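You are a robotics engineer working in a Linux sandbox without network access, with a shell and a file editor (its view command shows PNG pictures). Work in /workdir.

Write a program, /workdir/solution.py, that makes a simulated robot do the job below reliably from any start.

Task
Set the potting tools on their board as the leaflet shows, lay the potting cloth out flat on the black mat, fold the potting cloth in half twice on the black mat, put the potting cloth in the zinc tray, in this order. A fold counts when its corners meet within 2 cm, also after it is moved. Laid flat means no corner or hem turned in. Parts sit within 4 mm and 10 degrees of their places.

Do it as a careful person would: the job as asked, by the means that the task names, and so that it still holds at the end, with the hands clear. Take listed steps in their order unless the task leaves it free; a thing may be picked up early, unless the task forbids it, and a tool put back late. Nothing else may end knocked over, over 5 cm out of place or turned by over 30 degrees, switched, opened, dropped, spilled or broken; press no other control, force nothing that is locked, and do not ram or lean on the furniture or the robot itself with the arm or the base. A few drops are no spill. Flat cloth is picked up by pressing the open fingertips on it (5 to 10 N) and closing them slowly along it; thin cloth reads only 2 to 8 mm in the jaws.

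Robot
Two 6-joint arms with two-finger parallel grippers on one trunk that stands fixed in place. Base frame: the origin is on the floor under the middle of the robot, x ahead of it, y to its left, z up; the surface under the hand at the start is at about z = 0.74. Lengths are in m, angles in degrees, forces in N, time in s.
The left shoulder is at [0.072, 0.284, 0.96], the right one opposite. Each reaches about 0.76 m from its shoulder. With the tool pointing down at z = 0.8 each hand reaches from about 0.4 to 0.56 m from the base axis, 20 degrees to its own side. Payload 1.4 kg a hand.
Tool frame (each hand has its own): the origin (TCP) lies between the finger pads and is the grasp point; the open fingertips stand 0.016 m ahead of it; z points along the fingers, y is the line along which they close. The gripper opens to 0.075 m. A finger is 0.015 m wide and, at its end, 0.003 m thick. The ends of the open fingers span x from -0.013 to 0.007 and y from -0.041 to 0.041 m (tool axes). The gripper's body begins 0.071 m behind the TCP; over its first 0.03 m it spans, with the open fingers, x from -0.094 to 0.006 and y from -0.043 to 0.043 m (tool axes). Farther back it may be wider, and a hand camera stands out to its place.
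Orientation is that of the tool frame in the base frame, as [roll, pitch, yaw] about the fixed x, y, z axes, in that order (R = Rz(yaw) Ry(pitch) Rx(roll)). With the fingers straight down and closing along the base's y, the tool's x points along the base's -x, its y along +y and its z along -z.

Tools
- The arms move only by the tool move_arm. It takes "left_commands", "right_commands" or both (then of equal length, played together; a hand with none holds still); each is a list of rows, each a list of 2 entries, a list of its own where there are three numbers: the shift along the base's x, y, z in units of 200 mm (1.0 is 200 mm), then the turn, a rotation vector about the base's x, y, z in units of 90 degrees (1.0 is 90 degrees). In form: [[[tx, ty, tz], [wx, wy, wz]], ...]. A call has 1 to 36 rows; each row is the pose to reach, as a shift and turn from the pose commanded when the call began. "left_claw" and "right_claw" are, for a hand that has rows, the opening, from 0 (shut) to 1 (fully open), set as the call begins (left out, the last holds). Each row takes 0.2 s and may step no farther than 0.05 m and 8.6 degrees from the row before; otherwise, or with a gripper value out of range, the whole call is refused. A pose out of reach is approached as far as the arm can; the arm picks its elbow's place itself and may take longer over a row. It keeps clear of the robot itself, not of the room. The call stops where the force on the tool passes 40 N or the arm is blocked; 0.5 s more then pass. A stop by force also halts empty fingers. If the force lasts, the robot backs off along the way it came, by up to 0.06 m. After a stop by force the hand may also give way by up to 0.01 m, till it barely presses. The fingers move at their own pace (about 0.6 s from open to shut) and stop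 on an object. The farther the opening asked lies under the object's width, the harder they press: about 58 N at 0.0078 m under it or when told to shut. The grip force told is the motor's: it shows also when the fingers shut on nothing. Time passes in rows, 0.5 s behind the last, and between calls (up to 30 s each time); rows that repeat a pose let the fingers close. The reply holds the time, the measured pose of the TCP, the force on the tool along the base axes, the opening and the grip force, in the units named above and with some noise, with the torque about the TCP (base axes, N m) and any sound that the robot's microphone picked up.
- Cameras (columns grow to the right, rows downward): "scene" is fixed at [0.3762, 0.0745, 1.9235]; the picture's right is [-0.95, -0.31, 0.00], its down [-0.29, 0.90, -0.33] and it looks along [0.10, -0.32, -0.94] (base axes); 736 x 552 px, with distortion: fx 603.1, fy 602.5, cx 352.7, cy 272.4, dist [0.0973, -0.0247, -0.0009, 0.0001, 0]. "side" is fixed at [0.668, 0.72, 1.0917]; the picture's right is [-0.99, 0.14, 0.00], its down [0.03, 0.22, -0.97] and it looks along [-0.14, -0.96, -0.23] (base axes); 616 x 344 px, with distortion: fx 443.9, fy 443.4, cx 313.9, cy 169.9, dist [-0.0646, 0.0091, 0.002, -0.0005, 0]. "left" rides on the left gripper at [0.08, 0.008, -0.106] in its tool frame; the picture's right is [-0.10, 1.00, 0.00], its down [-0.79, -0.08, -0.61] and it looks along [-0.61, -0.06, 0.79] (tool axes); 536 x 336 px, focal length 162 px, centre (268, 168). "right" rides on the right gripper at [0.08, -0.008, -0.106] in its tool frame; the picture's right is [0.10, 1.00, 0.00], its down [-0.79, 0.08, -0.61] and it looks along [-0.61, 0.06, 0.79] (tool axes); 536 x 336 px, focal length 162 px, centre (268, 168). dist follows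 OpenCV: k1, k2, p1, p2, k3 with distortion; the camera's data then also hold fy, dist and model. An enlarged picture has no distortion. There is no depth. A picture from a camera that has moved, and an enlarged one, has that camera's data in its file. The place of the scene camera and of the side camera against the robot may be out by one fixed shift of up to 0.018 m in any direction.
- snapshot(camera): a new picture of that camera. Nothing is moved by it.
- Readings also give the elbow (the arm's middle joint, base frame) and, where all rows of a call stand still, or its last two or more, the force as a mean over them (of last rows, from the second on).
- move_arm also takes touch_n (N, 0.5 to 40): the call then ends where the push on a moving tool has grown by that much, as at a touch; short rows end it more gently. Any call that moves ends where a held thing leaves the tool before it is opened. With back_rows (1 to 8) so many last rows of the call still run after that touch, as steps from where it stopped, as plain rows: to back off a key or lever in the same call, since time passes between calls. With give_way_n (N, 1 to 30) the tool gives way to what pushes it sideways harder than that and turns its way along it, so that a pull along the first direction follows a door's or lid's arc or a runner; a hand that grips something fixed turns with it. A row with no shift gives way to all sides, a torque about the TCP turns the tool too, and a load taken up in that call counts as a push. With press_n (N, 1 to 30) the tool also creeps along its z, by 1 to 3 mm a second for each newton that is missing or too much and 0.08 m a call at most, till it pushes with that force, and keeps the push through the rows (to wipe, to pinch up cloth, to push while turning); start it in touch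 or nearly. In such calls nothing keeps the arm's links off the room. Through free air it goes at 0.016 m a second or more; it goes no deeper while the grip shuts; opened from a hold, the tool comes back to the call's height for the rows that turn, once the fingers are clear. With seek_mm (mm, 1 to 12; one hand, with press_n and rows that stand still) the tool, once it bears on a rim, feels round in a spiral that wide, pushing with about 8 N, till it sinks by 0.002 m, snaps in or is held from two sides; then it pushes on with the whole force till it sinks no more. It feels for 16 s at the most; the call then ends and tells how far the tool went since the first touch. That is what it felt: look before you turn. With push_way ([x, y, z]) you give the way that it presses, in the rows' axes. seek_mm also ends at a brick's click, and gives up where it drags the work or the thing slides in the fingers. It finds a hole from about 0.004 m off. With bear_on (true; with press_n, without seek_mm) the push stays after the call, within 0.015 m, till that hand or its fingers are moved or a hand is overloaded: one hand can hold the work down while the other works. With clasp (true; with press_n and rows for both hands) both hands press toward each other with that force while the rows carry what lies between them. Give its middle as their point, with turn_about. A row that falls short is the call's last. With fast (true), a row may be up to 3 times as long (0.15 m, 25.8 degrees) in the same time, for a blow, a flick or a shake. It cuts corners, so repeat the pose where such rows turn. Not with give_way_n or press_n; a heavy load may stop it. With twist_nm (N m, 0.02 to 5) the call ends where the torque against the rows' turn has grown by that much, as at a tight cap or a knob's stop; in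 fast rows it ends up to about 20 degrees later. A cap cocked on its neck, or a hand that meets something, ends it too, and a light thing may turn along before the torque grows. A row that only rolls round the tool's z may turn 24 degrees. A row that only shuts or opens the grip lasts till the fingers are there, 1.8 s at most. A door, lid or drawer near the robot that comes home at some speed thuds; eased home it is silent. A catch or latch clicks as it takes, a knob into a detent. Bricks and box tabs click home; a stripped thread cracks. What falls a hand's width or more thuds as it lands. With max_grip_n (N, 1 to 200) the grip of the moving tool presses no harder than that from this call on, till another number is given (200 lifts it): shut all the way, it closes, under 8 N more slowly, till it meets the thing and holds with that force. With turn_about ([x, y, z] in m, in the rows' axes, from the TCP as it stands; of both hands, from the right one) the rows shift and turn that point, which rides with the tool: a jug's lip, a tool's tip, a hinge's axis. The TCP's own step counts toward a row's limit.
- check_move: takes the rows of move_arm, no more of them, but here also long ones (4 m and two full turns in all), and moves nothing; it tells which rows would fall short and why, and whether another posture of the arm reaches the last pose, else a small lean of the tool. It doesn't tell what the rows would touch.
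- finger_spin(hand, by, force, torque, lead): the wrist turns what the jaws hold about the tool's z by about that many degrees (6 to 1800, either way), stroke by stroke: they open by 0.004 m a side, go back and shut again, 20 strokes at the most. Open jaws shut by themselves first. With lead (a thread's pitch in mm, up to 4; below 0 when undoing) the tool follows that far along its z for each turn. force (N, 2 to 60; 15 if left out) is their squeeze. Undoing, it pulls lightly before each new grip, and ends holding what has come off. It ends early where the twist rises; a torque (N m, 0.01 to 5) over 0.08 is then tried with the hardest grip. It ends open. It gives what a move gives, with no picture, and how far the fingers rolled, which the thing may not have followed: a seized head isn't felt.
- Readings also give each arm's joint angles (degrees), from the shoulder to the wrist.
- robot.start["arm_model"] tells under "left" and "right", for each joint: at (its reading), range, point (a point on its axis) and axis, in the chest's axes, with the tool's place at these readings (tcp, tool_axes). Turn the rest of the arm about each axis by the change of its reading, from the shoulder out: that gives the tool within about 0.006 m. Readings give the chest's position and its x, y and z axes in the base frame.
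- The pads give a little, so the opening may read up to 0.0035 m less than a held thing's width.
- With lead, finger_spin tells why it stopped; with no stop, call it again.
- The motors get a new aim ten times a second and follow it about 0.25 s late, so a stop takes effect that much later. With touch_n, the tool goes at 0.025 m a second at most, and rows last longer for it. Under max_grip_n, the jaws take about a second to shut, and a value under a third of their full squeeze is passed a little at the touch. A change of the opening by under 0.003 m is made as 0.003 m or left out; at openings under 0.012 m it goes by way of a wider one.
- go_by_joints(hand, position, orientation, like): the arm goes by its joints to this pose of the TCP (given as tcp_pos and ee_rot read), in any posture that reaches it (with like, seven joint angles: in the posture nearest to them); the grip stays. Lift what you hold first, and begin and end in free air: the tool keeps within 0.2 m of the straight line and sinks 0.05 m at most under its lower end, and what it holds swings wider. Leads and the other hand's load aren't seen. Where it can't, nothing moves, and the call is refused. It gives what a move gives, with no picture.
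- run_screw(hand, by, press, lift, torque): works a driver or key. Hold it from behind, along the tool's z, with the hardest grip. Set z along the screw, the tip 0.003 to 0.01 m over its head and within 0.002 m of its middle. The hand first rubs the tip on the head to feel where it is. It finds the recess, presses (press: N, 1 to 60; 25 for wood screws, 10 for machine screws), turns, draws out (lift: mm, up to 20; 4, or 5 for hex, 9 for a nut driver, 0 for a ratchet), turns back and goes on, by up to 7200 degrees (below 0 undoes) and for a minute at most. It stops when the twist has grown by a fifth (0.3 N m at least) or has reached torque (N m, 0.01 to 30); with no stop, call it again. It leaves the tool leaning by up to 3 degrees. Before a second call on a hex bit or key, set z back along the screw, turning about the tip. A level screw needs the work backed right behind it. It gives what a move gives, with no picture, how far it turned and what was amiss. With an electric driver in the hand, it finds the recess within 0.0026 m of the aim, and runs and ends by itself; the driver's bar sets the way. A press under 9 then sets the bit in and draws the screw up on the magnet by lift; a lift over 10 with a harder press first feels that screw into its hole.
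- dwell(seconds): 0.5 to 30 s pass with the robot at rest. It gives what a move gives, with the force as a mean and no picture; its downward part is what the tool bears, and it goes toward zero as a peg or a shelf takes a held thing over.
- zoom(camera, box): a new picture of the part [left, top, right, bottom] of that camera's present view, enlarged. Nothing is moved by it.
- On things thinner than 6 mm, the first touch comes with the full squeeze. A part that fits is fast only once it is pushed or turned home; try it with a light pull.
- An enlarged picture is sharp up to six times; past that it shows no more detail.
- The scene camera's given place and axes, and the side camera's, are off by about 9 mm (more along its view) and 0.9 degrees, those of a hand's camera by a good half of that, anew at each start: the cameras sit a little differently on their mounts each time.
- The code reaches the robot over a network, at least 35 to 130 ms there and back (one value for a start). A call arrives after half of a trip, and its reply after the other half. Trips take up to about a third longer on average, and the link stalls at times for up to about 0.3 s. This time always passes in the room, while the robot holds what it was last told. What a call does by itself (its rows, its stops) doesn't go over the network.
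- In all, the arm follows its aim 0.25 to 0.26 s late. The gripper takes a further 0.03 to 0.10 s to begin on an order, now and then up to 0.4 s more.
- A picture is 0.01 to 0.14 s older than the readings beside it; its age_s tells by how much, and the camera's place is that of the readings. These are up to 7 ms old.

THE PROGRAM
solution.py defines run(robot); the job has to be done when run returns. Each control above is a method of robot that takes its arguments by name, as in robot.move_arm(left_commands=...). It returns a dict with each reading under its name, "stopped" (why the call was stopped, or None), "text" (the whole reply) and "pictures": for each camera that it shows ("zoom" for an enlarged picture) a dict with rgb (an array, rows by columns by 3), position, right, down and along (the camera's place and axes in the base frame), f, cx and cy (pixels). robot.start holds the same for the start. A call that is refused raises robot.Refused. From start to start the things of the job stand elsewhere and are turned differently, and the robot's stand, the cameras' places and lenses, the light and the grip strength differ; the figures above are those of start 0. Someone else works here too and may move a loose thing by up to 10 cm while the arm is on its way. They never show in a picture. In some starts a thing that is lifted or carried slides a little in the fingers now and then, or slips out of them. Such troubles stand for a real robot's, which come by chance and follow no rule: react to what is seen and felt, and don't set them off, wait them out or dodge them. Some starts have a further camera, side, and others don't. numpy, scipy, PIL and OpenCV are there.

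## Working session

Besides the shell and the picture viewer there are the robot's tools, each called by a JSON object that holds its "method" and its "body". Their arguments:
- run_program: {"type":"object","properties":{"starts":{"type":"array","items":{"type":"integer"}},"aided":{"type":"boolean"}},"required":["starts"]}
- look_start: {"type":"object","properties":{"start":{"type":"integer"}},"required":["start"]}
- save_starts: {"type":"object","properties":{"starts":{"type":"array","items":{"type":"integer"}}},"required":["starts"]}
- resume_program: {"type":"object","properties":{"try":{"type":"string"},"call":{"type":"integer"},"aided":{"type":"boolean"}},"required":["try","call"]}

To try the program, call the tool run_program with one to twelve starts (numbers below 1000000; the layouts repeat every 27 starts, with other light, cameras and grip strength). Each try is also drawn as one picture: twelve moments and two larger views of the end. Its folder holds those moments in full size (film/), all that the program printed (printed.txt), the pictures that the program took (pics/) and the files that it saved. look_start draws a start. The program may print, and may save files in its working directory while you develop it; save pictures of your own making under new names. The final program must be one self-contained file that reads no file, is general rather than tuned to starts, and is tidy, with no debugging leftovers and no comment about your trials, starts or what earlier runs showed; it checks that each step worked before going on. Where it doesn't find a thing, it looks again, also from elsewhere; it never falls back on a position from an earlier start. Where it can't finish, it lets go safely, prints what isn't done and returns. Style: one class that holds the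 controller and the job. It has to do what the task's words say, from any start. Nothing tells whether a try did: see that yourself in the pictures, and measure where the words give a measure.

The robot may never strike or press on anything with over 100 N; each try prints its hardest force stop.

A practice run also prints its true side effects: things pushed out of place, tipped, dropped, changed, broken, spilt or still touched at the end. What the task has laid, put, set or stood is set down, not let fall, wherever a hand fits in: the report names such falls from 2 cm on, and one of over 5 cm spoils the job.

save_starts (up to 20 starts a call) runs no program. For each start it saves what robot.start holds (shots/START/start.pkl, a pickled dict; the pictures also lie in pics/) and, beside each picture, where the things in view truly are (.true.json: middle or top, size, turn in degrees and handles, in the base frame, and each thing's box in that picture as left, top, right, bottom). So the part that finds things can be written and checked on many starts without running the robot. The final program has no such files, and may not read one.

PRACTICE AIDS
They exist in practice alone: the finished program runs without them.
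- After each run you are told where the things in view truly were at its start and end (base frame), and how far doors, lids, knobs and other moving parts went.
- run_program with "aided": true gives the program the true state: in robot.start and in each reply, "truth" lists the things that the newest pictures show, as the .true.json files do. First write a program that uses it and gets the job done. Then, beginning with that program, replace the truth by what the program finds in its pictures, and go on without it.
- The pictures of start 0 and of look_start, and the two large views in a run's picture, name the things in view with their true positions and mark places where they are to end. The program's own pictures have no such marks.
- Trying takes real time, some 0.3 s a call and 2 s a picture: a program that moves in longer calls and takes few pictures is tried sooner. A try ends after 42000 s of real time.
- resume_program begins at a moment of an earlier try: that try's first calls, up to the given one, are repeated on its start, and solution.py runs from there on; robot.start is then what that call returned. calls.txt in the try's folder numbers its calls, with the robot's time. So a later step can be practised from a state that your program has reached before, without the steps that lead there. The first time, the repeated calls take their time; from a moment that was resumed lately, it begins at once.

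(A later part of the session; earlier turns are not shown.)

View /workdir/tmp/m.png

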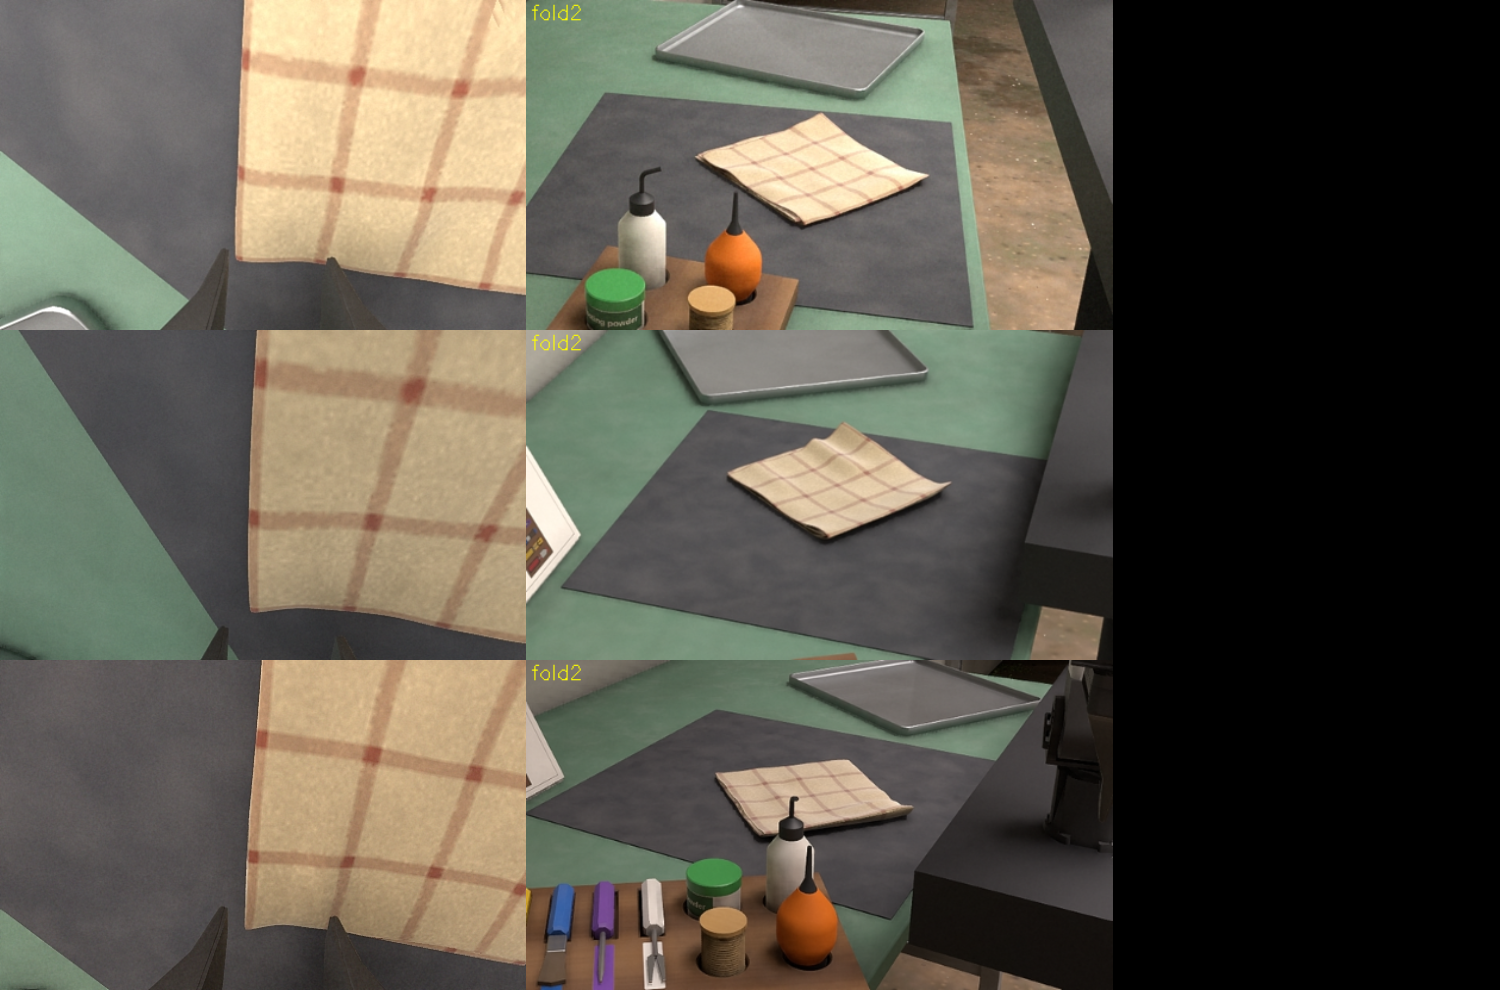

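```bash
cd /workdir && sed -n 12,18p runs/085_start60/dev.txt | cut -c1-150; grep -n -A22 "MOVE powder tub left seat cost 2.7" runs/085_start60/dev.txt | cut -c1-130; grep -n -A30 "MOVE white fork None t 284" runs/085_start60/dev.txt | cut -c1-130; tail -8 runs/085_start60/dev.txt | cut -c1-200; cat mock.py; grep -l "plan_board_aside" t*.py
```

```text
   seek red spade 0.79 True err [-6  5 -1] 0 tilt 0
   seek white fork 0.73 True err [ 81 131   0] 1 tilt 0
   shove left [-16.  37.   0.] cost 0.5 lean 23 share 1.00 153
   haul left [-21.  48.   0.] miss 2.5 [-0.  -0.   0.2  0.4  2.4 -0.2] [4.0, -0.7, -0.6]
   board share 0.98 [-21.   19.9]
   board share 0.99 [ 0.1 -0.2]
MOVE air blower left seat cost 3.5 lean 33 h 0.851 to [0.29 0.62] t 99
49:MOVE powder tub left seat cost 2.7 lean 42 h 0.868 to [0.17 0.63] t 219
50-   look left 0.34 0.38 [-3.   1.3  0.3] err [-7  8  0] -0 tilt 0
51-   look left 0.30 0.34 [-2.9  1.1  0.2] err [-7  8  0] -0 tilt 0
52-===== powder tub False TRUE [ 736.1 -195.7   -4.3] -94 tilt 0
53-   board share 0.98 [-0.1  0.1]
54-   seek powder tub 0.23 True err [-13  30   0] 95 tilt 0
55-   seek powder tub 0.23 True err [-13  30   0] 95 tilt 0
56-   seek powder tub 0.23 True err [-13  30   0] 95 tilt 0
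57-   seek powder tub 0.23 True err [-13  30   0] 95 tilt 0
58-   seek powder tub 0.23 True err [-13  30   0] 95 tilt 0
59-   seek powder tub 0.23 True err [-13  30   0] 95 tilt 0
60-   seek powder tub 0.23 True err [-13  30   0] 95 tilt 0
61-   seek powder tub 0.23 True err [-13  30   0] 95 tilt 0
62-   seek powder tub 0.23 True err [-13  30   0] 95 tilt 0
63-   seek powder tub 0.23 True err [-13  30   0] 95 tilt 0
64-   seek powder tub 0.24 True err [-256  866   -4] 95 tilt 0
65-MOVE powder tub None t 239
66-===== powder tub False TRUE [ 736.1 -195.7   -4.3] -94 tilt 0
67-   board share 0.98 [ 0.1 -0.2]
68-   tray moved [2.5 0. ]
69-   seek powder tub 0.83 True err [-4  7  0] 95 tilt 0
70-MOVE powder tub left seat cost 3.7 lean 42 h 0.868 to [0.17 0.62] t 239
71-   look left 0.33 0.24 [ 0.3  2.3 -1.1] err [-4  9 -1] 95 tilt 0
82:MOVE white fork None t 284
83-===== white fork False TRUE [ 566.9 -165.7   -9.8] -4 tilt 0
84-   board share 0.98 [0. 0.]
85-MOVE purple dibber left seat cost 2.6 lean -0 h 0.855 to [0.12 0.55] t 284
86-   look left 0.71 0.69 [ 7.2  4.9 -1.3] err [ 4  9 -2] 1 tilt 0
87-===== purple dibber False TRUE [571.1 -71.3  -9.8] -4 tilt 0
88-   board share 0.98 [-0.  0.]
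89-   stay purple dibber 0.67 [-7. -5.  0.] 0 err [-3  4 -2] 0 tilt 0
90-MOVE white fork None t 303
91-===== white fork False TRUE [ 566.9 -165.7   -9.8] -4 tilt 0
92-   board share 0.98 [ 0.1 -0.1]
93-MOVE purple dibber left seat cost 2.6 lean -0 h 0.855 to [0.12 0.55] t 303
94-   look left 0.70 0.70 [ 6.6  5.  -1.1] err [ 4  9 -3] 1 tilt 0
95-===== purple dibber False TRUE [571.1 -71.3  -9.8] -4 tilt 0
96-   board share 0.97 [-0.1  0. ]
97-   stay purple dibber 0.68 [-8. -3. -0.] 0 err [-4  6 -3] 0 tilt 0
98-MOVE white fork None t 322
99-===== white fork False TRUE [ 566.9 -165.7   -9.8] -4 tilt 0
100-   board share 0.98 [-0. -0.]
101-   tray moved [2.5 0. ]
102-MOVE purple dibber left seat cost 2.3 lean -0 h 0.855 to [0.12 0.55] t 322
103-   look left 0.71 0.72 [ 7.3  3.  -0.9] err [ 3  9 -4] 1 tilt 0
104-   floor 6.8 of 14.5 [-7.0, 1.9, 4.1]
105-   grip left 0.0175 [[4.0, -1.7, 0.0], [0.2, 0.9, 0.1]]
106-   in hand 0.68 0.56 [[-1.5, -0.1, 1.7], [-0.0, 0.6, -0.3]] err [-17   0   2] 2 tilt 4
107-   seat 0.51 74 [ 0.1 -0.2 -0.4 -6.7  1.6  2.6] sd [1.  1.  0.6]
108-   down [[-0.7, -0.2, 2.1], [-0.4, 0.2, 0.4]] [0.0, -3.6, 15.2]
109-   seat 0.60 105 [ 0.  -0.1 -0.2 -5.5  1.6  2.6] sd [0.9 1.  0.6]
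110-   sits 0.88 0.79 [[-0.3, -0.3, 0.7], [0.0, 0.2, -0.2]] TRUE [-0.1 -0.2 -0.8] -1 tilt 1
111-===== purple dibber True TRUE [-0.1 -0.2 -0.8] -1 tilt 1
112-   board share 0.98 [-0.2  0. ]
===== yellow rake False TRUE [574.3  58.1  -9.8] -4 tilt 0
   board share 0.82 [ 0. -0.]
MOVE red spade None t 736
===== red spade False TRUE [563.4 -64.3  -9.8] -4 tilt 0
   board share 0.82 [-0.2 -0. ]
UNDONE ['setting the tools on their board', 'laying out and folding the cloth and putting it in the tray']
END ['[0.4 0.4 0.2] 1 tilt 1', '[1.3 1.3 0.2] 2 tilt 1', '[-0.  -0.6  0.2] 1 tilt 1', '[ 1.1  1.7 -0.3] -95 tilt 1', '[ 0.5 -2.  -0.8] -1 tilt 1', '[-0.1 -0.2 -0.8] -1 tilt 1', '[ 0.3 -1.4 -0.8] -1 ti
real {'go_by_joints': 1, 'move_arm': 416, 'snapshot': 58, 'zoom': 296} cpu 110
# kinematic stand-in for the robot: catches crashes and infeasible plans offline
exec(open('/workdir/dev.py').read())
import time
def log(*a):
    if VERB: print(*a)
VERB=True
def dev_hang(j): pass
def dev_end(j): pass
def TT(t,z=None):
    c=t.get('centre',t.get('top'));return flat_pose(c[0],c[1],c[2] if z is None else z,math.radians(t['yaw']))
def layout(i):
    t={}
    for k in (i%27+27,i%27):
        if k<40: t.update(truth(k))
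    for f in glob.glob('/workdir/tmp/truth_%d.pkl'%(i%27)): t={**pickle.load(open(f,'rb')),**t}
    if 'kit tray' in t: t.setdefault('zinc tray',t['kit tray'])
    if i%27==10: t.setdefault('black mat',{'top':[.416,.19,.742],'yaw':-90})
    return t
class Mock:
    class Refused(Exception): pass
    def __init__(s,i):
        s.start=start(i);s.cmd={h:read_pose(s.start,h) for h in HANDS};s.gap={h:.075 for h in HANDS};s.clock=0;s.tex=None;s.width=.002;s.maxspan=9;s.calls=0;s.stuck={};s.far=0
    def read(s):
        r={'stopped':None,'clock':s.clock,'text':''};P={h:s.stuck.get(h,s.cmd[h]).copy() for h in HANDS}
        d=apply(P['left'],FINGERTIP)-apply(P['right'],FINGERTIP)
        if max(s.gap.values())<.005 and norm(d)>s.maxspan and P['left'][2,3]>1:
            for h in HANDS: P[h][:3,3]-=SIDE[h]*unit(d)*(norm(d)-s.maxspan)*.25
        for h in HANDS:
            r[h+'_tcp_pos']=P[h][:3,3].tolist();r[h+'_ee_rot']=Rotation.from_matrix(P[h][:3,:3]).as_euler('xyz',degrees=True).tolist();r[h+'_finger_gap']=s.gap[h];r[h+'_ft_force']=[0,0,0];r[h+'_grip_force']=0;r[h+'_joint angles']=[0]*7
        return r
    def move_arm(s,**k):
        s.calls+=1
        for h in HANDS:
            rows=k.get(h+'_commands')
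            if rows is None: continue
            assert 1<=len(rows)<=36;A=s.cmd[h];last=A;m=3 if k.get('fast') else 1
            for t,w in rows:
                T=pose(turn(np.array(w)*math.pi/2)@A[:3,:3],A[:3,3]+np.array(t)*.2);S=inverse(last)@T
                assert norm(S[:3,3])<=.05*m and norm(turn_of(S))<=math.radians(8.6)*m,('row too long',norm(S[:3,3]),norm(turn_of(S)));last=T
                s.far+=solve_arm(h,T)[1]<-.05 and h not in s.stuck
            s.cmd[h]=last;n=len(rows)
            if 'press_n' in k and h not in s.stuck:
                s.stuck[h]=last;s.cmd[h]=shifted(last,(k['press_n']+3)*give(h,solve_arm(h,last)[0])[1])
            elif 'press_n' not in k: s.stuck.pop(h,0)
            if h+'_claw' in k: s.gap[h]=max(s.width,k[h+'_claw']*.075)
        s.clock+=.2*n+.6;return s.read()
    def go_by_joints(s,hand,position,orientation,like=None):
        s.cmd[hand]=pose(Rotation.from_euler('xyz',orientation,degrees=True).as_matrix(),position);s.stuck.pop(hand,0);s.clock+=1;return s.read()
    def dwell(s,seconds): s.clock+=seconds;return s.read()
    def cam(s,name,box=None):
        p=dict(s.start['pictures'][name]);h,w=p['rgb'].shape[:2]
        if name in HANDS:
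            T=s.cmd[name]@MOUNT[name];p.update(position=T[:3,3],right=T[:3,0],down=T[:3,1],along=T[:3,2])
        if box is not None:
            assert box[2]>box[0] and box[3]>box[1] and box[0]>=0 and box[1]>=0 and box[2]<=w and box[3]<=h,box
            k=min(736/(box[2]-box[0]),736/(box[3]-box[1]));w,h=int(k*(box[2]-box[0])),int(k*(box[3]-box[1]))
            p.update(f=p['f']*k,fy=p.get('fy',p['f'])*k,cx=(p['cx']-box[0])*k,cy=(p['cy']-box[1])*k,dist=None)
        c=camera_of(p);P=on_plane(c,np.stack(np.meshgrid(np.arange(w),np.arange(h)),-1),MAT_Z)
        p['rgb']=sample(s.tex,(P[...,:2]-s.org)/.001);return p
    def snapshot(s,camera): return {'pictures':{camera:s.cam(camera)}}
    def zoom(s,camera,box): return {'pictures':{'zoom':s.cam(camera,box)}}
def mock_job(i):
    r=Mock(i);j=PottingJob(r);t=layout(i)
    j.band={h:np.zeros((2,6)) for h in HANDS};j.learn_friction=lambda *a:0;j.calibrated=True;j.scene_pose=j.scene.T;j.gains={k:np.ones(3) for k in j.gains}
    j.park()
    j.mat=TT(t['black mat'],MAT_Z);j.board=TT(t['tool board'],BOARD_Z);j.tray=TT(t['zinc tray'],TRAY_Z)
    return j,t
def board_talls(j):
    return {n:[solid(j.board@pose(p=[x,y,h/2-.01]),(0,0,h/2),r)] for n,x,y,r,h in (('blower',.041,.136,.025,.112),('bottle',-.043,.136,.021,.126),('spool',.041,.066,.019,.05),('tub',-.043,.066,.025,.047))}
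def paint(j,rgb=None,mask=None,shift=(0,0),yaw=0):
    r=j.robot;r.org=j.mat[:2,3]-.6;G=lift_to(plan_points(j.mat[:2,3],.6),MAT_Z);tex=np.zeros(G.shape,np.uint8);tex[:]=TABLE_GREEN
    tex[(np.abs(apply(inverse(j.mat),G)[...,:2])<MAT_HALF).all(2)]=(75,73,75)
    if rgb is not None:
        px=(apply(inverse(flat_pose(*(j.mat[:2,3]+shift),0,yaw)),G)[...,:2])/.001+len(rgb)/2
        m=sample(mask,px)>.5;tex[m]=sample(rgb,px)[m]
    r.tex=tex
def saved_cloth(f):
    rgb=np.array(Image.open(f).convert('RGB'))[::-1].copy();c=NS(rgb=rgb);develop(c,colour_gain(rgb))
    unk=np.zeros((600,600),bool);unk[:,:62]=1
    unk|=cv2.dilate(cv2.morphologyEx(((c.tones[...,0]>.24)&(c.tones[...,2]<4.75)).astype(np.uint8),cv2.MORPH_OPEN,np.ones((25,25),np.uint8)),np.ones((9,9),np.uint8))>0
    return np.clip(c.image,0,255).astype(np.uint8),cloth_view(np.zeros(2),c.tones,unk).mask
t107.py
t41.py
t43.py
t51.py
t57.py
```

```bash
cd /workdir && python - <<'E'
import glob,numpy as np
from PIL import Image
P=sorted(glob.glob('runs/085_start60/pics/*scene.png'),key=lambda f:int(f.split('/')[-1].split('_')[0]));print(len(P))
Image.fromarray(np.hstack([np.array(Image.open(P[i]).convert('RGB')) for i in (1,-4)])).save('tmp/m.png')
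E
grep -n "PARKED\b" src/[a-d]*.py; grep -n "STRAY\b" src/[a-f]*.py
```

```text
48
src/c_body.py:6:PARKED = np.radians([-100, -5, 105, 70, 90, 0])
src/d_space.py:5:STRAY, SHOVE_RUN, RIM_GAP = 0.041, 0.012, 0.034
```

View /workdir/tmp/m.png

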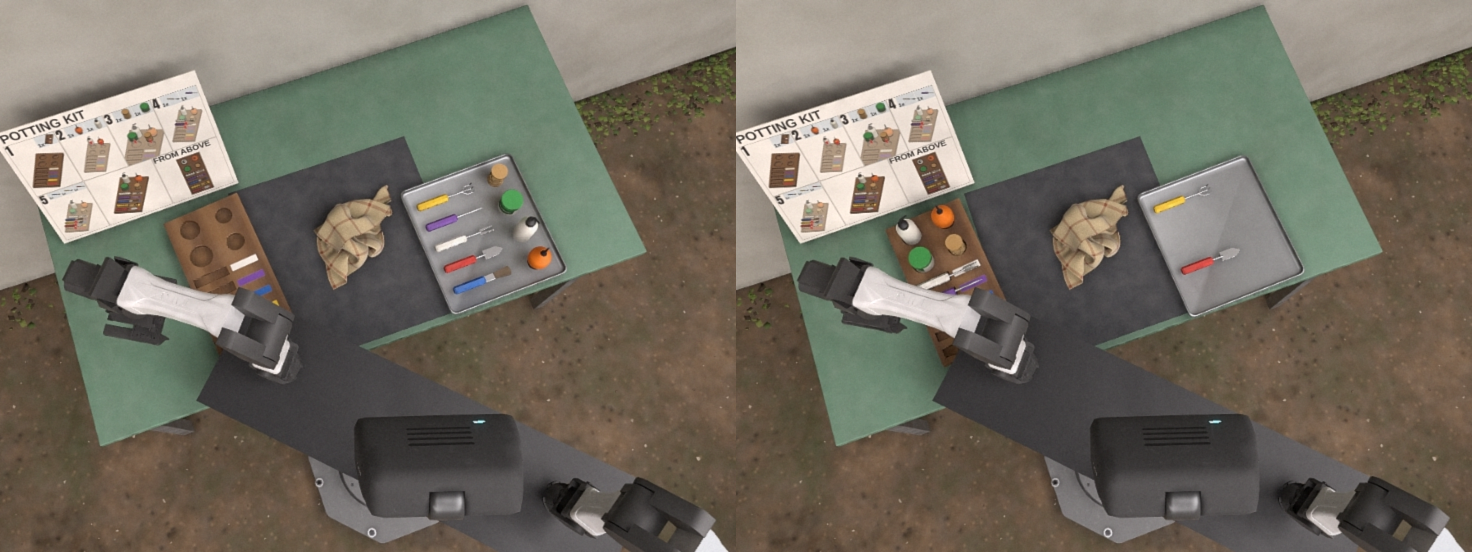

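```bash
cd /workdir && wc -l src/*.py && cat src/q_fold.py
```

```text
   211 src/a_geom.py
   256 src/b_vision.py
   107 src/c_body.py
    92 src/d_space.py
   223 src/e_cloth_vision.py
   320 src/f_items.py
   291 src/g_arms.py
   179 src/h_plan.py
   455 src/k_items.py
   194 src/m_room.py
   509 src/p_cloth.py
   330 src/q_fold.py
    57 src/r_job.py
     5 src/z_run.py
  3229 total

    # ------------------------------------------------------------ folding

    def footprint_costs(self, ground, middles, u, half):
        """How unfit the mat is for a rectangle of cloth at these middles, with its first half size along u."""
        shape = box_grid((0, 0), half, 0.02)[:, :2] @ np.array([u, across(u)])
        return map_value(ground, ground.cost, np.asarray(middles)[..., None, :] + shape).mean(-1)

    def crease_grips(self, view, corners, sides, insets):
        """The ways for two hands to pinch a crease that runs from the middle of one of these sides to the opposite one."""
        halves, grips = (corners + np.roll(corners, -1, 0)) / 2, []
        for k in sides:
            u = unit(halves[k] - halves[k - 2])
            left, right = inset_point(view, halves[k], -u, insets[k]), inset_point(view, halves[k - 2], u, insets[k - 2])
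            poses, cost = self.pinch_pair({"left": left, "right": right}, dict.fromkeys(HANDS, heading(across(u))), FOLD_GAP)
            grips.append(NS(u=u, middle=(left + right) / 2, reach=norm(left - right) / 2, poses=poses, cost=cost, inner=None))
        return [grip for grip in grips if grip.cost < 50]

    def strip_grips(self, view, strip):
        """The ways to pinch the strip across its middle, each with the inner pinch that the hand at the open edge makes first."""
        grips, rest = self.crease_grips(view, strip.corners, (0, 2), (HEM_INSET, 0.0, RIDGE_INSET, 0.0)), RIDGE_INSET - OPEN_INSET
        for grip in grips:
            hand = min(HANDS, key=lambda h: SIDE[h] * grip.u @ strip.facing)
            grip.inner, grip.middle, grip.reach = {hand: grip.poses[hand]}, grip.middle + SIDE[hand] * grip.u * rest / 2, grip.reach + rest / 2
            T, cost = self.pinch_options(hand, grip.middle + SIDE[hand] * grip.u * grip.reach, heading(across(grip.u)), RIDGE_GAP, 0.0)
            cost += (50 * (T[:, :3, 1] @ grip.poses[hand][:3, 1] < 0)
                     + 2 * crowding(self.arms_apart({hand: T, OTHER[hand]: grip.poses[OTHER[hand]][None]}, FOLD_GAP)))
            grip.poses[hand], grip.cost = T[cost.argmin()], 0.3 * grip.cost + cost.min()
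        return [grip for grip in grips if grip.cost < 50]

    def fold_places(self, grips, run, sequel):
        """Where cloth that hangs from its crease may be laid after such a run, best first; sequel(way) rates the way that the crease comes to face."""
        ground, middles, places = self.ground_costs(), box_grid(self.mat[:2, 3], (0.14, 0.14), 0.014)[:, :2], []
        for grip, side in itertools.product(grips, (1, -1)):
            way, width = side * across(grip.u), grip.reach + HEM_INSET + 0.01
            cost = (grip.cost + sequel(way) + 8 * self.footprint_costs(ground, middles, grip.u, (width, HALF_SIDE / 2 + 0.015))
                    + 0.15 * self.footprint_costs(ground, middles - way * (run - 0.1), grip.u, (width, 0.02)) + np.linalg.norm(middles - grip.middle, axis=1))
            for h in HANDS:
                end = middles + SIDE[h] * grip.u * grip.reach + way * (HALF_SIDE / 2 - RIDGE)
                last, first = (np.linalg.norm(p - SHOULDER[h][:2], axis=1) for p in (end, end - way * (run - 0.02)))
                cost = cost + (8 * np.maximum(last - 0.5, 0) + 8 * np.maximum(first - 0.6, 0) + 8 * np.maximum(0.26 - np.minimum(last, first), 0)
                               + 15 * np.maximum(0.06 - map_value(ground, ground.room, end), 0))
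            places += [NS(cost=float(cost[k]), grip=grip, way=way, middle=middles[k]) for k in np.argsort(cost)[[0, 8, 30, 80]]]
        return sorted(places, key=lambda place: place.cost)

    def plan_folds(self, grips, route, sequel, closed=(0, 0)):
        """Ways to lift the cloth by its crease and lay it down along a route, with its closed edge the higher one; best first."""
        found, (backs, heights, tilts, slants) = [], np.array([(0, HALF_SIDE + 0.032, 0, 0), *route]).T
        for place in self.fold_places(grips, backs[1], sequel):
            grip = place.grip
            middles = np.c_[place.middle + np.outer(HALF_SIDE / 2 - RIDGE - backs, place.way), MAT_Z + heights]
            middles[0, :2] = grip.middle
            arms = grip.reach * np.c_[np.outer(np.cos(slants), grip.u), np.sin(slants) * np.sign(grip.u @ closed)]
            turns = [turn(tilt * lift_to(across(place.way), 0.0)) for tilt in tilts]
            place.plans, effort = self.plan_routes(grip.poses, {h: middles + SIDE[h] * arms for h in HANDS},
                                                   {h: [R @ grip.poses[h][:3, :3] for R in turns] for h in HANDS}, creased=True)
            place.parts = (grip.cost, place.cost, effort)  # DEV
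            place.cost += 0.2 * effort
            found += [place] if effort < 50 else []
            if len(found) == 6:
                break
        return sorted(found, key=lambda place: place.cost)

    def to_tray(self):
        return unit(self.tray[:2, 3] - self.mat[:2, 3])

    def hover_for(self, grip):
        for hand, T in grip.poses.items():
            if norm(self.where(hand) - shifted(T, 0.06 * UP)) > 0.1:
                self.travel(hand, shifted(T, 0.06 * UP), FOLD_GAP, still=2)

    def corner_rise(self, corners, k):
        """How high a corner stands: seen at a slant from the nearer hand, it juts out over the hem that runs across the view."""
        hand = min(HANDS, key=lambda h: norm(self.tip(h)[:2] - corners[k]))
        sight = lift_to(corners[k], MAT_Z) - (self.where(hand) @ MOUNT[hand])[:3, 3]
        hem, out = sorted((unit(corners[k] - corners[k - i]) for i in (1, 3)), key=lambda u: u @ sight[:2])
        near = self.look_at_cloth(hand, corners[k] - 0.04 * hem - 0.015 * out, 0.08)
        if near is None:
            return 0.0
        along, beyond = np.array([-hem, out]) @ (near.outline[plan_sample(near, near.unknown, near.outline[None])[0] == 0] - corners[k]).T
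        tip, rest = along < 0.035, (along > 0.045) & (beyond > -0.03)
        dev_near(self, near, None, corners[k])  # DEV
        if min(tip.sum(), rest.sum()) < 10:
            return 0.0
        return (beyond[tip].max() - np.median(beyond[rest])) / max(out @ sight[:2] / -sight[2] - 0.4, 0.4)

    def first_folds(self, view):
        """Ways to make the first fold, best first. A corner that stands up is best put in the lower layer, where it is held down."""
        corners = hem_corners(view)
        grips = self.crease_grips(view, corners, range(4), [HEM_INSET] * 4)
        if not grips:
            return []
        self.hover_for(min(grips, key=lambda grip: grip.cost))
        rises = np.array([self.corner_rise(corners, k) for k in range(4)])
        dev_rises(self, corners, rises)  # DEV
        return self.plan_folds(grips, FIRST_FOLD, lambda way: 150 * np.clip(rises - 0.007, 0, 0.02) @ ((corners - view.middle) @ way < 0)
                               - 0.2 * way @ self.to_tray())

    def second_folds(self, view, strip):
        return self.plan_folds(self.strip_grips(view, strip), SECOND_FOLD,
                               lambda way: 0.5 * way[0] - 0.3 * unit(way + strip.facing) @ self.to_tray(), strip.facing)

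    def strip_places(self, strip):
        """The strip's present place and the best place on the mat for its second fold, each with its cost."""
        ground, middles = self.ground_costs(), np.vstack([strip.middle, box_grid(self.mat[:2, 3], (0.14, 0.14), 0.014)[:, :2]])
        reach, places = np.max([np.linalg.norm(middles - SHOULDER[h][:2], axis=1) for h in HANDS], 0), []
        for swing in np.radians(np.roll(np.arange(-120, 121, 10), -12)):
            facing = direction(heading(strip.facing) + swing)
            cost = (6 * self.footprint_costs(ground, middles, facing, (HALF_SIDE / 2 + 0.01, HALF_SIDE + 0.01)) + 0.25 * abs(swing)
                    + 2 * np.linalg.norm(middles - strip.middle, axis=1) - 0.3 * facing @ self.to_tray() + 1.5 * facing[0] ** 2
                    + 5 * np.maximum(reach - 0.46, 0))
            for k in [0] * (not places) + list(np.argsort(cost)[[0, 5, 15]]):
                points = middles[k] + np.outer([HALF_SIDE / 2 - HEM_INSET, RIDGE_INSET - HALF_SIDE / 2 + 0.004 * bool(places)], facing)
                grip = 0.6 * min(self.pinch_pair(dict(zip(HANDS, points[::s])), dict.fromkeys(HANDS, heading(across(facing))), FOLD_GAP)[1] for s in (1, -1))
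                places.append(NS(cost=cost[k] + grip, middle=middles[k], swing=swing, grip=grip))
        return places[0], min(places[1:], key=lambda place: place.cost)

    def steer_strip(self, strip, place):
        """Draws the strip by the corner, and in the way, that bring it nearest to a place."""
        ground, options, length = self.ground_costs(), [], across(strip.facing)
        for corner, angle, run in itertools.product(strip.corners, np.radians(range(0, 101, 20)), (0.025, 0.05, 0.09, 0.13)):
            out, aside = (u * np.sign(u @ (corner - strip.middle)) for u in (length, strip.facing))
            point, by = corner - 0.028 * (out + aside), run * (math.cos(angle) * out + math.sin(angle) * aside)
            corners, swing = towed(strip.corners, point, by)
            lying = self.footprint_costs(ground, corners.mean(0), direction(heading(length) + swing), (HALF_SIDE, HALF_SIDE / 2))
            cramped = max(0.03 - map_value(ground, ground.room, point + by), 0) + 0.01 * map_value(ground, ground.cost, np.array([point, point + by])).sum()
            options.append((0.3 * abs(place.swing - swing) + norm(place.middle - corners.mean(0)) + 0.15 * lying + 3 * cramped + 0.1 * run, point, by, swing))
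        return any(self.draw_cloth(*option[1:]) for option in sorted(options, key=lambda o: o[0])[:25])

    def arrange_strip(self, closed):
        """Turns and straightens the strip until both hands can take it across its middle; gives the view and the strip, or None."""
        for attempt in range(14):
            view = self.cloth_in_sight()
            strip = view and oblong(view, closed)
            if not strip or not 0.4 < view.share < 0.56:
                return None
            closed, short, (here, best) = strip.facing, CLOTH_SIDE - strip.sides[[0, 2]], self.strip_places(strip)
            flaw = max(*short, *strip.ragged[[0, 2]], 0.7 * strip.skew)
            dev_strip(self, view, strip, flaw, here, best)  # DEV
            if attempt == 13 and flaw < 0.02:
                return view, strip
            if flaw < 0.035 and (here.grip > best.grip + 1.2 or here.cost > best.cost + 0.5 + 0.15 * attempt):
                self.steer_strip(strip, best)
            elif flaw > 0.008 + 0.0004 * attempt:
                k = 2 * int(short.argmax())
                ends = sorted(((k, k + 1), (k + 1, k)), key=lambda e: (strip.corners[e[0]] - strip.corners[e[1]]) @ (strip.middle - best.middle))
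                any(self.draw_cloth(strip.corners[i] + 0.04 * unit(strip.middle - strip.corners[i]) + 0.01 * unit(strip.corners[3 - i] - strip.corners[i]),
                                    (0.015 + flaw) * unit(strip.corners[i] - strip.corners[other])) for i, other in ends)
            else:
                return view, strip
        return None

    def grip_ridge(self, hand, T):
        """Brings the parted fingers, clear of the mat, to a pose astride a ridge of cloth and shuts them; tells whether they hold it."""
        self.follow({hand: [shifted(T, 0.001 * UP)]}, 0.015)
        self.settle(hand, T, 0.002, 2)
        self.work_jaws([hand], 0, 2, max_grip_n=25)
        log('   ridge', hand, self.gap(hand))  # DEV
        return self.holds_cloth(hand)

    def pinch_strip(self, poses, inner):
        """Takes both layers of the strip. Only a pinch at its closed edge raises both, so the other hand follows that ridge outward."""
        (hand, T), = inner.items()
        if not self.pinch({OTHER[hand]: poses[OTHER[hand]]}, FOLD_GAP, 0.03, 0.003):
            return False
        self.follow({hand: [shifted(T, 0.045 * UP)]}, claws={hand: RIDGE_GAP})
        self.settle(hand, shifted(T, 0.045 * UP), 0.002, 2)
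        if not self.grip_ridge(hand, shifted(T, 0.005 * UP)):
            return False
        self.follow({hand: [shifted(T, 0.03 * UP), shifted(T, 0.01 * UP)]}, 0.015)
        self.work_jaws([hand], 0.022)
        return self.grip_ridge(hand, shifted(poses[hand], 0.007 * UP))

    def fold(self, view, places, thinnest):
        """Pinches the crease with both hands, lifts the cloth and lays it at the first passable place; gives that place, or None."""
        for place in places:
            poses = place.grip.poses
            self.hover_for(place.grip)
            if self.passable({h: [T, *place.plans[h]] for h, T in poses.items()}):
                break
        else:
            return None
        dev_place(self, place)  # DEV
        shifts = {h: self.cloth_shift(h, view, apply(T, FINGERTIP)[:2]) for h, T in poses.items()}
        if any(shift is None for shift in shifts.values()):
            return None
        poses, between = {h: shifted(T, lift_to(shifts[h], 0.0)) for h, T in poses.items()}, lift_to(sum(shifts.values()) / 2, 0.0)
        if place.grip.inner:
            held = self.pinch_strip(poses, {h: shifted(T, between) for h, T in place.grip.inner.items()})
        else:
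            held = self.pinch(poses, FOLD_GAP, 0.012, 0.003)
        dev_ridge(self, view, place, shifts)  # DEV
        if not held or not all(thinnest < self.gap(h) < 0.009 for h in HANDS):
            self.let_go(HANDS, FOLD_GAP)
            return None
        held = not self.follow(place.plans, 0.03, free=False) and all(map(self.holds_cloth, HANDS))
        dev_laid(self)  # DEV
        self.release_crease(HANDS)
        return place if held else None

    def release_crease(self, hands):
        """Opens a little and draws the fingers back off the crease."""
        if max(self.tip(h)[2] for h in hands) > MAT_Z + 0.03:
            return self.put_down()
        self.work_jaws(hands, 0.016)
        back = {h: shifted(self.where(h), 0.004 * UP - 0.035 * self.where(h)[:3, 2]) for h in hands}
        return self.follow({h: [T, shifted(T, 0.05 * UP)] for h, T in back.items()}, 0.02, still=0)

    def fold_once(self):
        """Lays the cloth out flat and folds it in half; gives the way that the crease faces, or None."""
        for _ in range(4):
            view = self.lay_flat()
            if view is None:
                break
            dev_stage(self, 'flat')  # DEV
            place = self.fold(view, self.first_folds(view), 0.001)
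            if place:
                return place.way
        return None

    def fold_again(self, closed):
        """Folds the strip, whose crease faces this way, in half; gives the ways that both creases face, or None."""
        dev_stage(self, 'fold1', closed)  # DEV
        for _ in range(3):
            view, strip = self.arrange_strip(closed) or (None, None)
            if strip is None:
                break
            dev_stage(self, 'strip', strip.facing)  # DEV
            closed, place = strip.facing, self.fold(view, self.second_folds(view, strip), 0.00295)
            if place:
                return closed, place.way
        return None

    # ------------------------------------------------------------ taking the folded cloth to the tray

    def aim_packet(self, creases):
        """Turns the folded cloth until its closed corner points at the tray; gives its view and outline, or None if it is not folded."""
        for attempt in range(5):
            view = self.cloth_in_sight()
            if view is None or not 0.19 < view.share < 0.32:
                return None
            packet = oblong(view, creases[1])
            packet.creases = across(packet.facing) * np.sign(across(packet.facing) @ creases[0]), packet.facing
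            swing = wrap(heading(self.tray[:2, 3] - packet.middle) - heading(sum(packet.creases)))
            dev_packet(self, view, packet, swing)  # DEV
            if abs(swing) < 0.3 or attempt == 4:
                break
            swing = next((s for s in np.clip(swing, -1.4, 1.4) * np.array([1, 0.6, 0.3]) if self.draw_cloth(packet.middle, np.zeros(2), s, WIDE_GAP)), 0.0)
            creases = [direction(heading(way) + swing) for way in packet.creases]
        return view, packet

    def plan_tow(self, point, along, by):
        """How one hand takes the folded cloth by its crease at a point and tows it, low, over the rim into the tray.

        Where the tray is far off, the hand turns on the way and keeps to the tray's near side."""
        best = NS(cost=math.inf)
        for swing, hand in itertools.product((0.0, 0.3, -0.3, 0.6, -0.6), HANDS):
            end = point + by - 0.05 * abs(swing) * unit(point + by - SHOULDER[hand][:2])
            route = [*lift_to([point + 0.04 * unit(by), end - 0.03 * unit(by)], MAT_Z + TOW_HEIGHT), lift_to(end, TRAY_Z + 0.009)]
            poses, costs = self.pinch_options(hand, point, along, RIDGE_GAP, 0.0, height=MAT_Z + 0.007)
            costs += 6 * abs(swing)
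            for half in np.split(np.arange(len(poses)), 2):
                k = half[costs[half].argmin()]
                if costs[k] < min(best.cost, 50):
                    axes = [turn(s * swing * UP) @ poses[k, :3, :3] for s in (0, 1, 1)]
                    plans, cost = self.plan_routes({hand: poses[k]}, {hand: route}, {hand: axes}, creased=True)
                    if cost < 50 and costs[k] + 0.2 * cost < best.cost:
                        best = NS(cost=costs[k] + 0.2 * cost, hand=hand, pose=poses[k], plans=plans)
        return best

    def tow(self, view, packet, aside, wary):
        """Takes the folded cloth this far from its closed corner and tows it into the tray; tells whether it was held."""
        k = int((packet.corners[1] - packet.corners[0]) @ packet.creases[0] > 0)
        apex, along, back = packet.corners[k], packet.corners[1 - k] - packet.corners[k], packet.corners[3 - k] - packet.corners[k]
        point = apex + unit(back) * max(norm(back) - HALF_SIDE + RIDGE - 0.008, 0.003) + aside * unit(along)
        by = self.tray[:2, 3] - packet.middle
        plan = self.plan_tow(point, heading(across(along)), by + 0.015 * unit(by))
        log('   tow', plan.cost, plan.cost < 50 and plan.hand, 'size', packet.sides)  # DEV
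        if plan.cost >= 50:
            self.draw_cloth(apex + 0.07 * unit(packet.middle - apex), 0.09 * unit(unit(by) * (norm(by) > 0.4) + 0.5 * unit(-apex)), gap=RIDGE_GAP)
            return False
        hand = plan.hand
        self.travel(hand, shifted(plan.pose, 0.06 * UP), RIDGE_GAP, still=2)
        shift = self.cloth_shift(hand, view, point)
        if shift is None and wary:
            return False
        T = plan.pose if shift is None else shifted(plan.pose, lift_to(shift / 2, 0.0))
        for goal, step in ((shifted(T, 0.035 * UP), 0.02), (T, 0.012)):
            self.follow({hand: [goal]}, step)
            self.settle(hand, goal, 0.002, 2)
        self.work_jaws([hand], 0, 2, max_grip_n=25)
        log('   tow grip', self.gap(hand))  # DEV
        if not self.holds_cloth(hand):
            self.let_go([hand], RIDGE_GAP)
            return False
        self.follow(plan.plans, 0.025, free=False)
        dev_laid(self)  # DEV
        self.release_crease([hand])
        return True

    def settle_in_tray(self):
        """Slides the folded cloth off the tray's rim, square into its middle; gives the view of it once it lies inside, or None."""
        for attempt in range(4):
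            self.park()
            self.track_furniture(self.picture("scene"))
            view = self.look_at_cloth("scene", self.tray[:2, 3], 0.3)
            if view is None:
                break
            margin = (TRAY_HALF - np.abs(apply(inverse(self.tray), lift_to(view.outline, TRAY_Z))[:, :2])).min()
            dev_tray(self, view, margin)  # DEV
            if margin > (0.026, 0.016, 0.008, 0.004)[attempt]:
                return view
            packet = oblong(view, self.tray[:2, 0])
            if attempt == 3 or norm(packet.middle - self.tray[:2, 3]) > 0.11:
                break
            swing = 0.8 * wrap(heading(self.tray[:, 0]) - heading(packet.facing))
            self.draw_cloth(packet.middle, self.tray[:2, 3] - packet.middle, swing, WIDE_GAP, TRAY_Z + 0.002)
        return None

    def stow_cloth(self, creases):
        """Brings the folded cloth, whose creases face these ways, into the tray; tells whether it lies there and is still folded."""
        dev_stage(self, 'fold2', creases)  # DEV
        for attempt, aside in enumerate((0.03, 0.03, 0.03, 0.045, 0.06, 0.03, 0.045)):
            view, packet = self.aim_packet(creases) or (None, None)
            if packet is None:
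                break
            creases, view = packet.creases, self.tow(view, packet, aside, attempt < 1) and self.settle_in_tray()
            if view:
                return 0.19 < view.share < 0.32
        return False
```

```bash
cd /workdir && cat src/r_job.py src/z_run.py && cat exp/p1.py && cat mk.sh fin.sh
```

```text
    # ------------------------------------------------------------ the job

    def take_bearings(self):
        """Finds mat, board and tray and measures the arms against them; tells whether it found them."""
        self.park()
        if not any(self.survey() for _ in range(3)):
            return False
        self.calibrate()
        self.review()
        return True

    def fill_board(self):
        self.clear_board()
        return self.set_tools()

    def put_cloth_away(self):
        """Lays the cloth out, folds it twice and puts it in the tray; it begins anew where a step has not worked."""
        self.clear_tray()
        dev_stage(self, 'items')  # DEV
        for _ in range(4):
            closed = self.fold_once()
            creases = None if closed is None else self.fold_again(closed)
            if creases is not None and self.stow_cloth(creases):
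                return True
        return False

    def leave_off(self):
        """Sets down what the hands hold, opens them and takes them clear."""
        self.put_down()
        for hand in HANDS:
            if self.reading[hand + "_grip_force"] > 3 and self.gap(hand) > 0.03:
                self.carry({hand: [lift_to(self.tip(hand), MAT_Z + 0.035)]}, free=False)
                self.let_go([hand], FULL_GAP)
        self.park()

    def attempt(self, step):
        """Takes a step and tells whether it worked; after a refused call or a picture that makes no sense it is begun anew."""
        for count in range(3):
            try:
                if count:
                    self.leave_off()
                return step()
            except (self.robot.Refused, ValueError, IndexError, cv2.error) as trouble:
                print("Interrupted:", trouble)
                log('INTERRUPTED', traceback.format_exc()[-900:])  # DEV
        return False

    def perform(self):
        """Takes the steps in their order until one fails; gives those that are not done."""
        steps = {"finding mat, board and tray": self.take_bearings, "setting the tools on their board": self.fill_board,
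                 "laying out and folding the cloth and putting it in the tray": self.put_cloth_away}
        undone = list(itertools.dropwhile(lambda name: self.attempt(steps[name]), steps))
        if self.homes and not self.attempt(self.return_furniture):
            undone.append("putting board and tray back in their places")
        self.attempt(self.leave_off)
        return undone


def run(robot):
    undone = PottingJob(robot).perform()
    print("Not done: " + "; ".join(undone) if undone else "The job is done.")
_stage=dev_stage
def dev_stage(j,name,arg=None):
    _stage(j,name,arg)
    if name=='items': j.robot._cap[0]=j.reading['clock']+1000
    if name=='fold1' and not getattr(j,'once',0): j.once=1;j.robot._cap[0]=j.reading['clock']+620
def run(robot):
    j=PottingJob(Counted(robot));j.keep=0;j.robot._cap[0]=1500
    log('UNDONE',guarded(j.perform));guarded(dev_done,j)
#!/bin/bash
cd /workdir; cat src/[a-y]_*.py exp/devhead.py $(for n in "$@"; do echo exp/$n.py; done) > solution.py
#!/bin/bash
cd /workdir; cat src/[a-z]_*.py | grep -v '# DEV$' > ${1:-solution.py}; python names.py ${1:-solution.py} x
```

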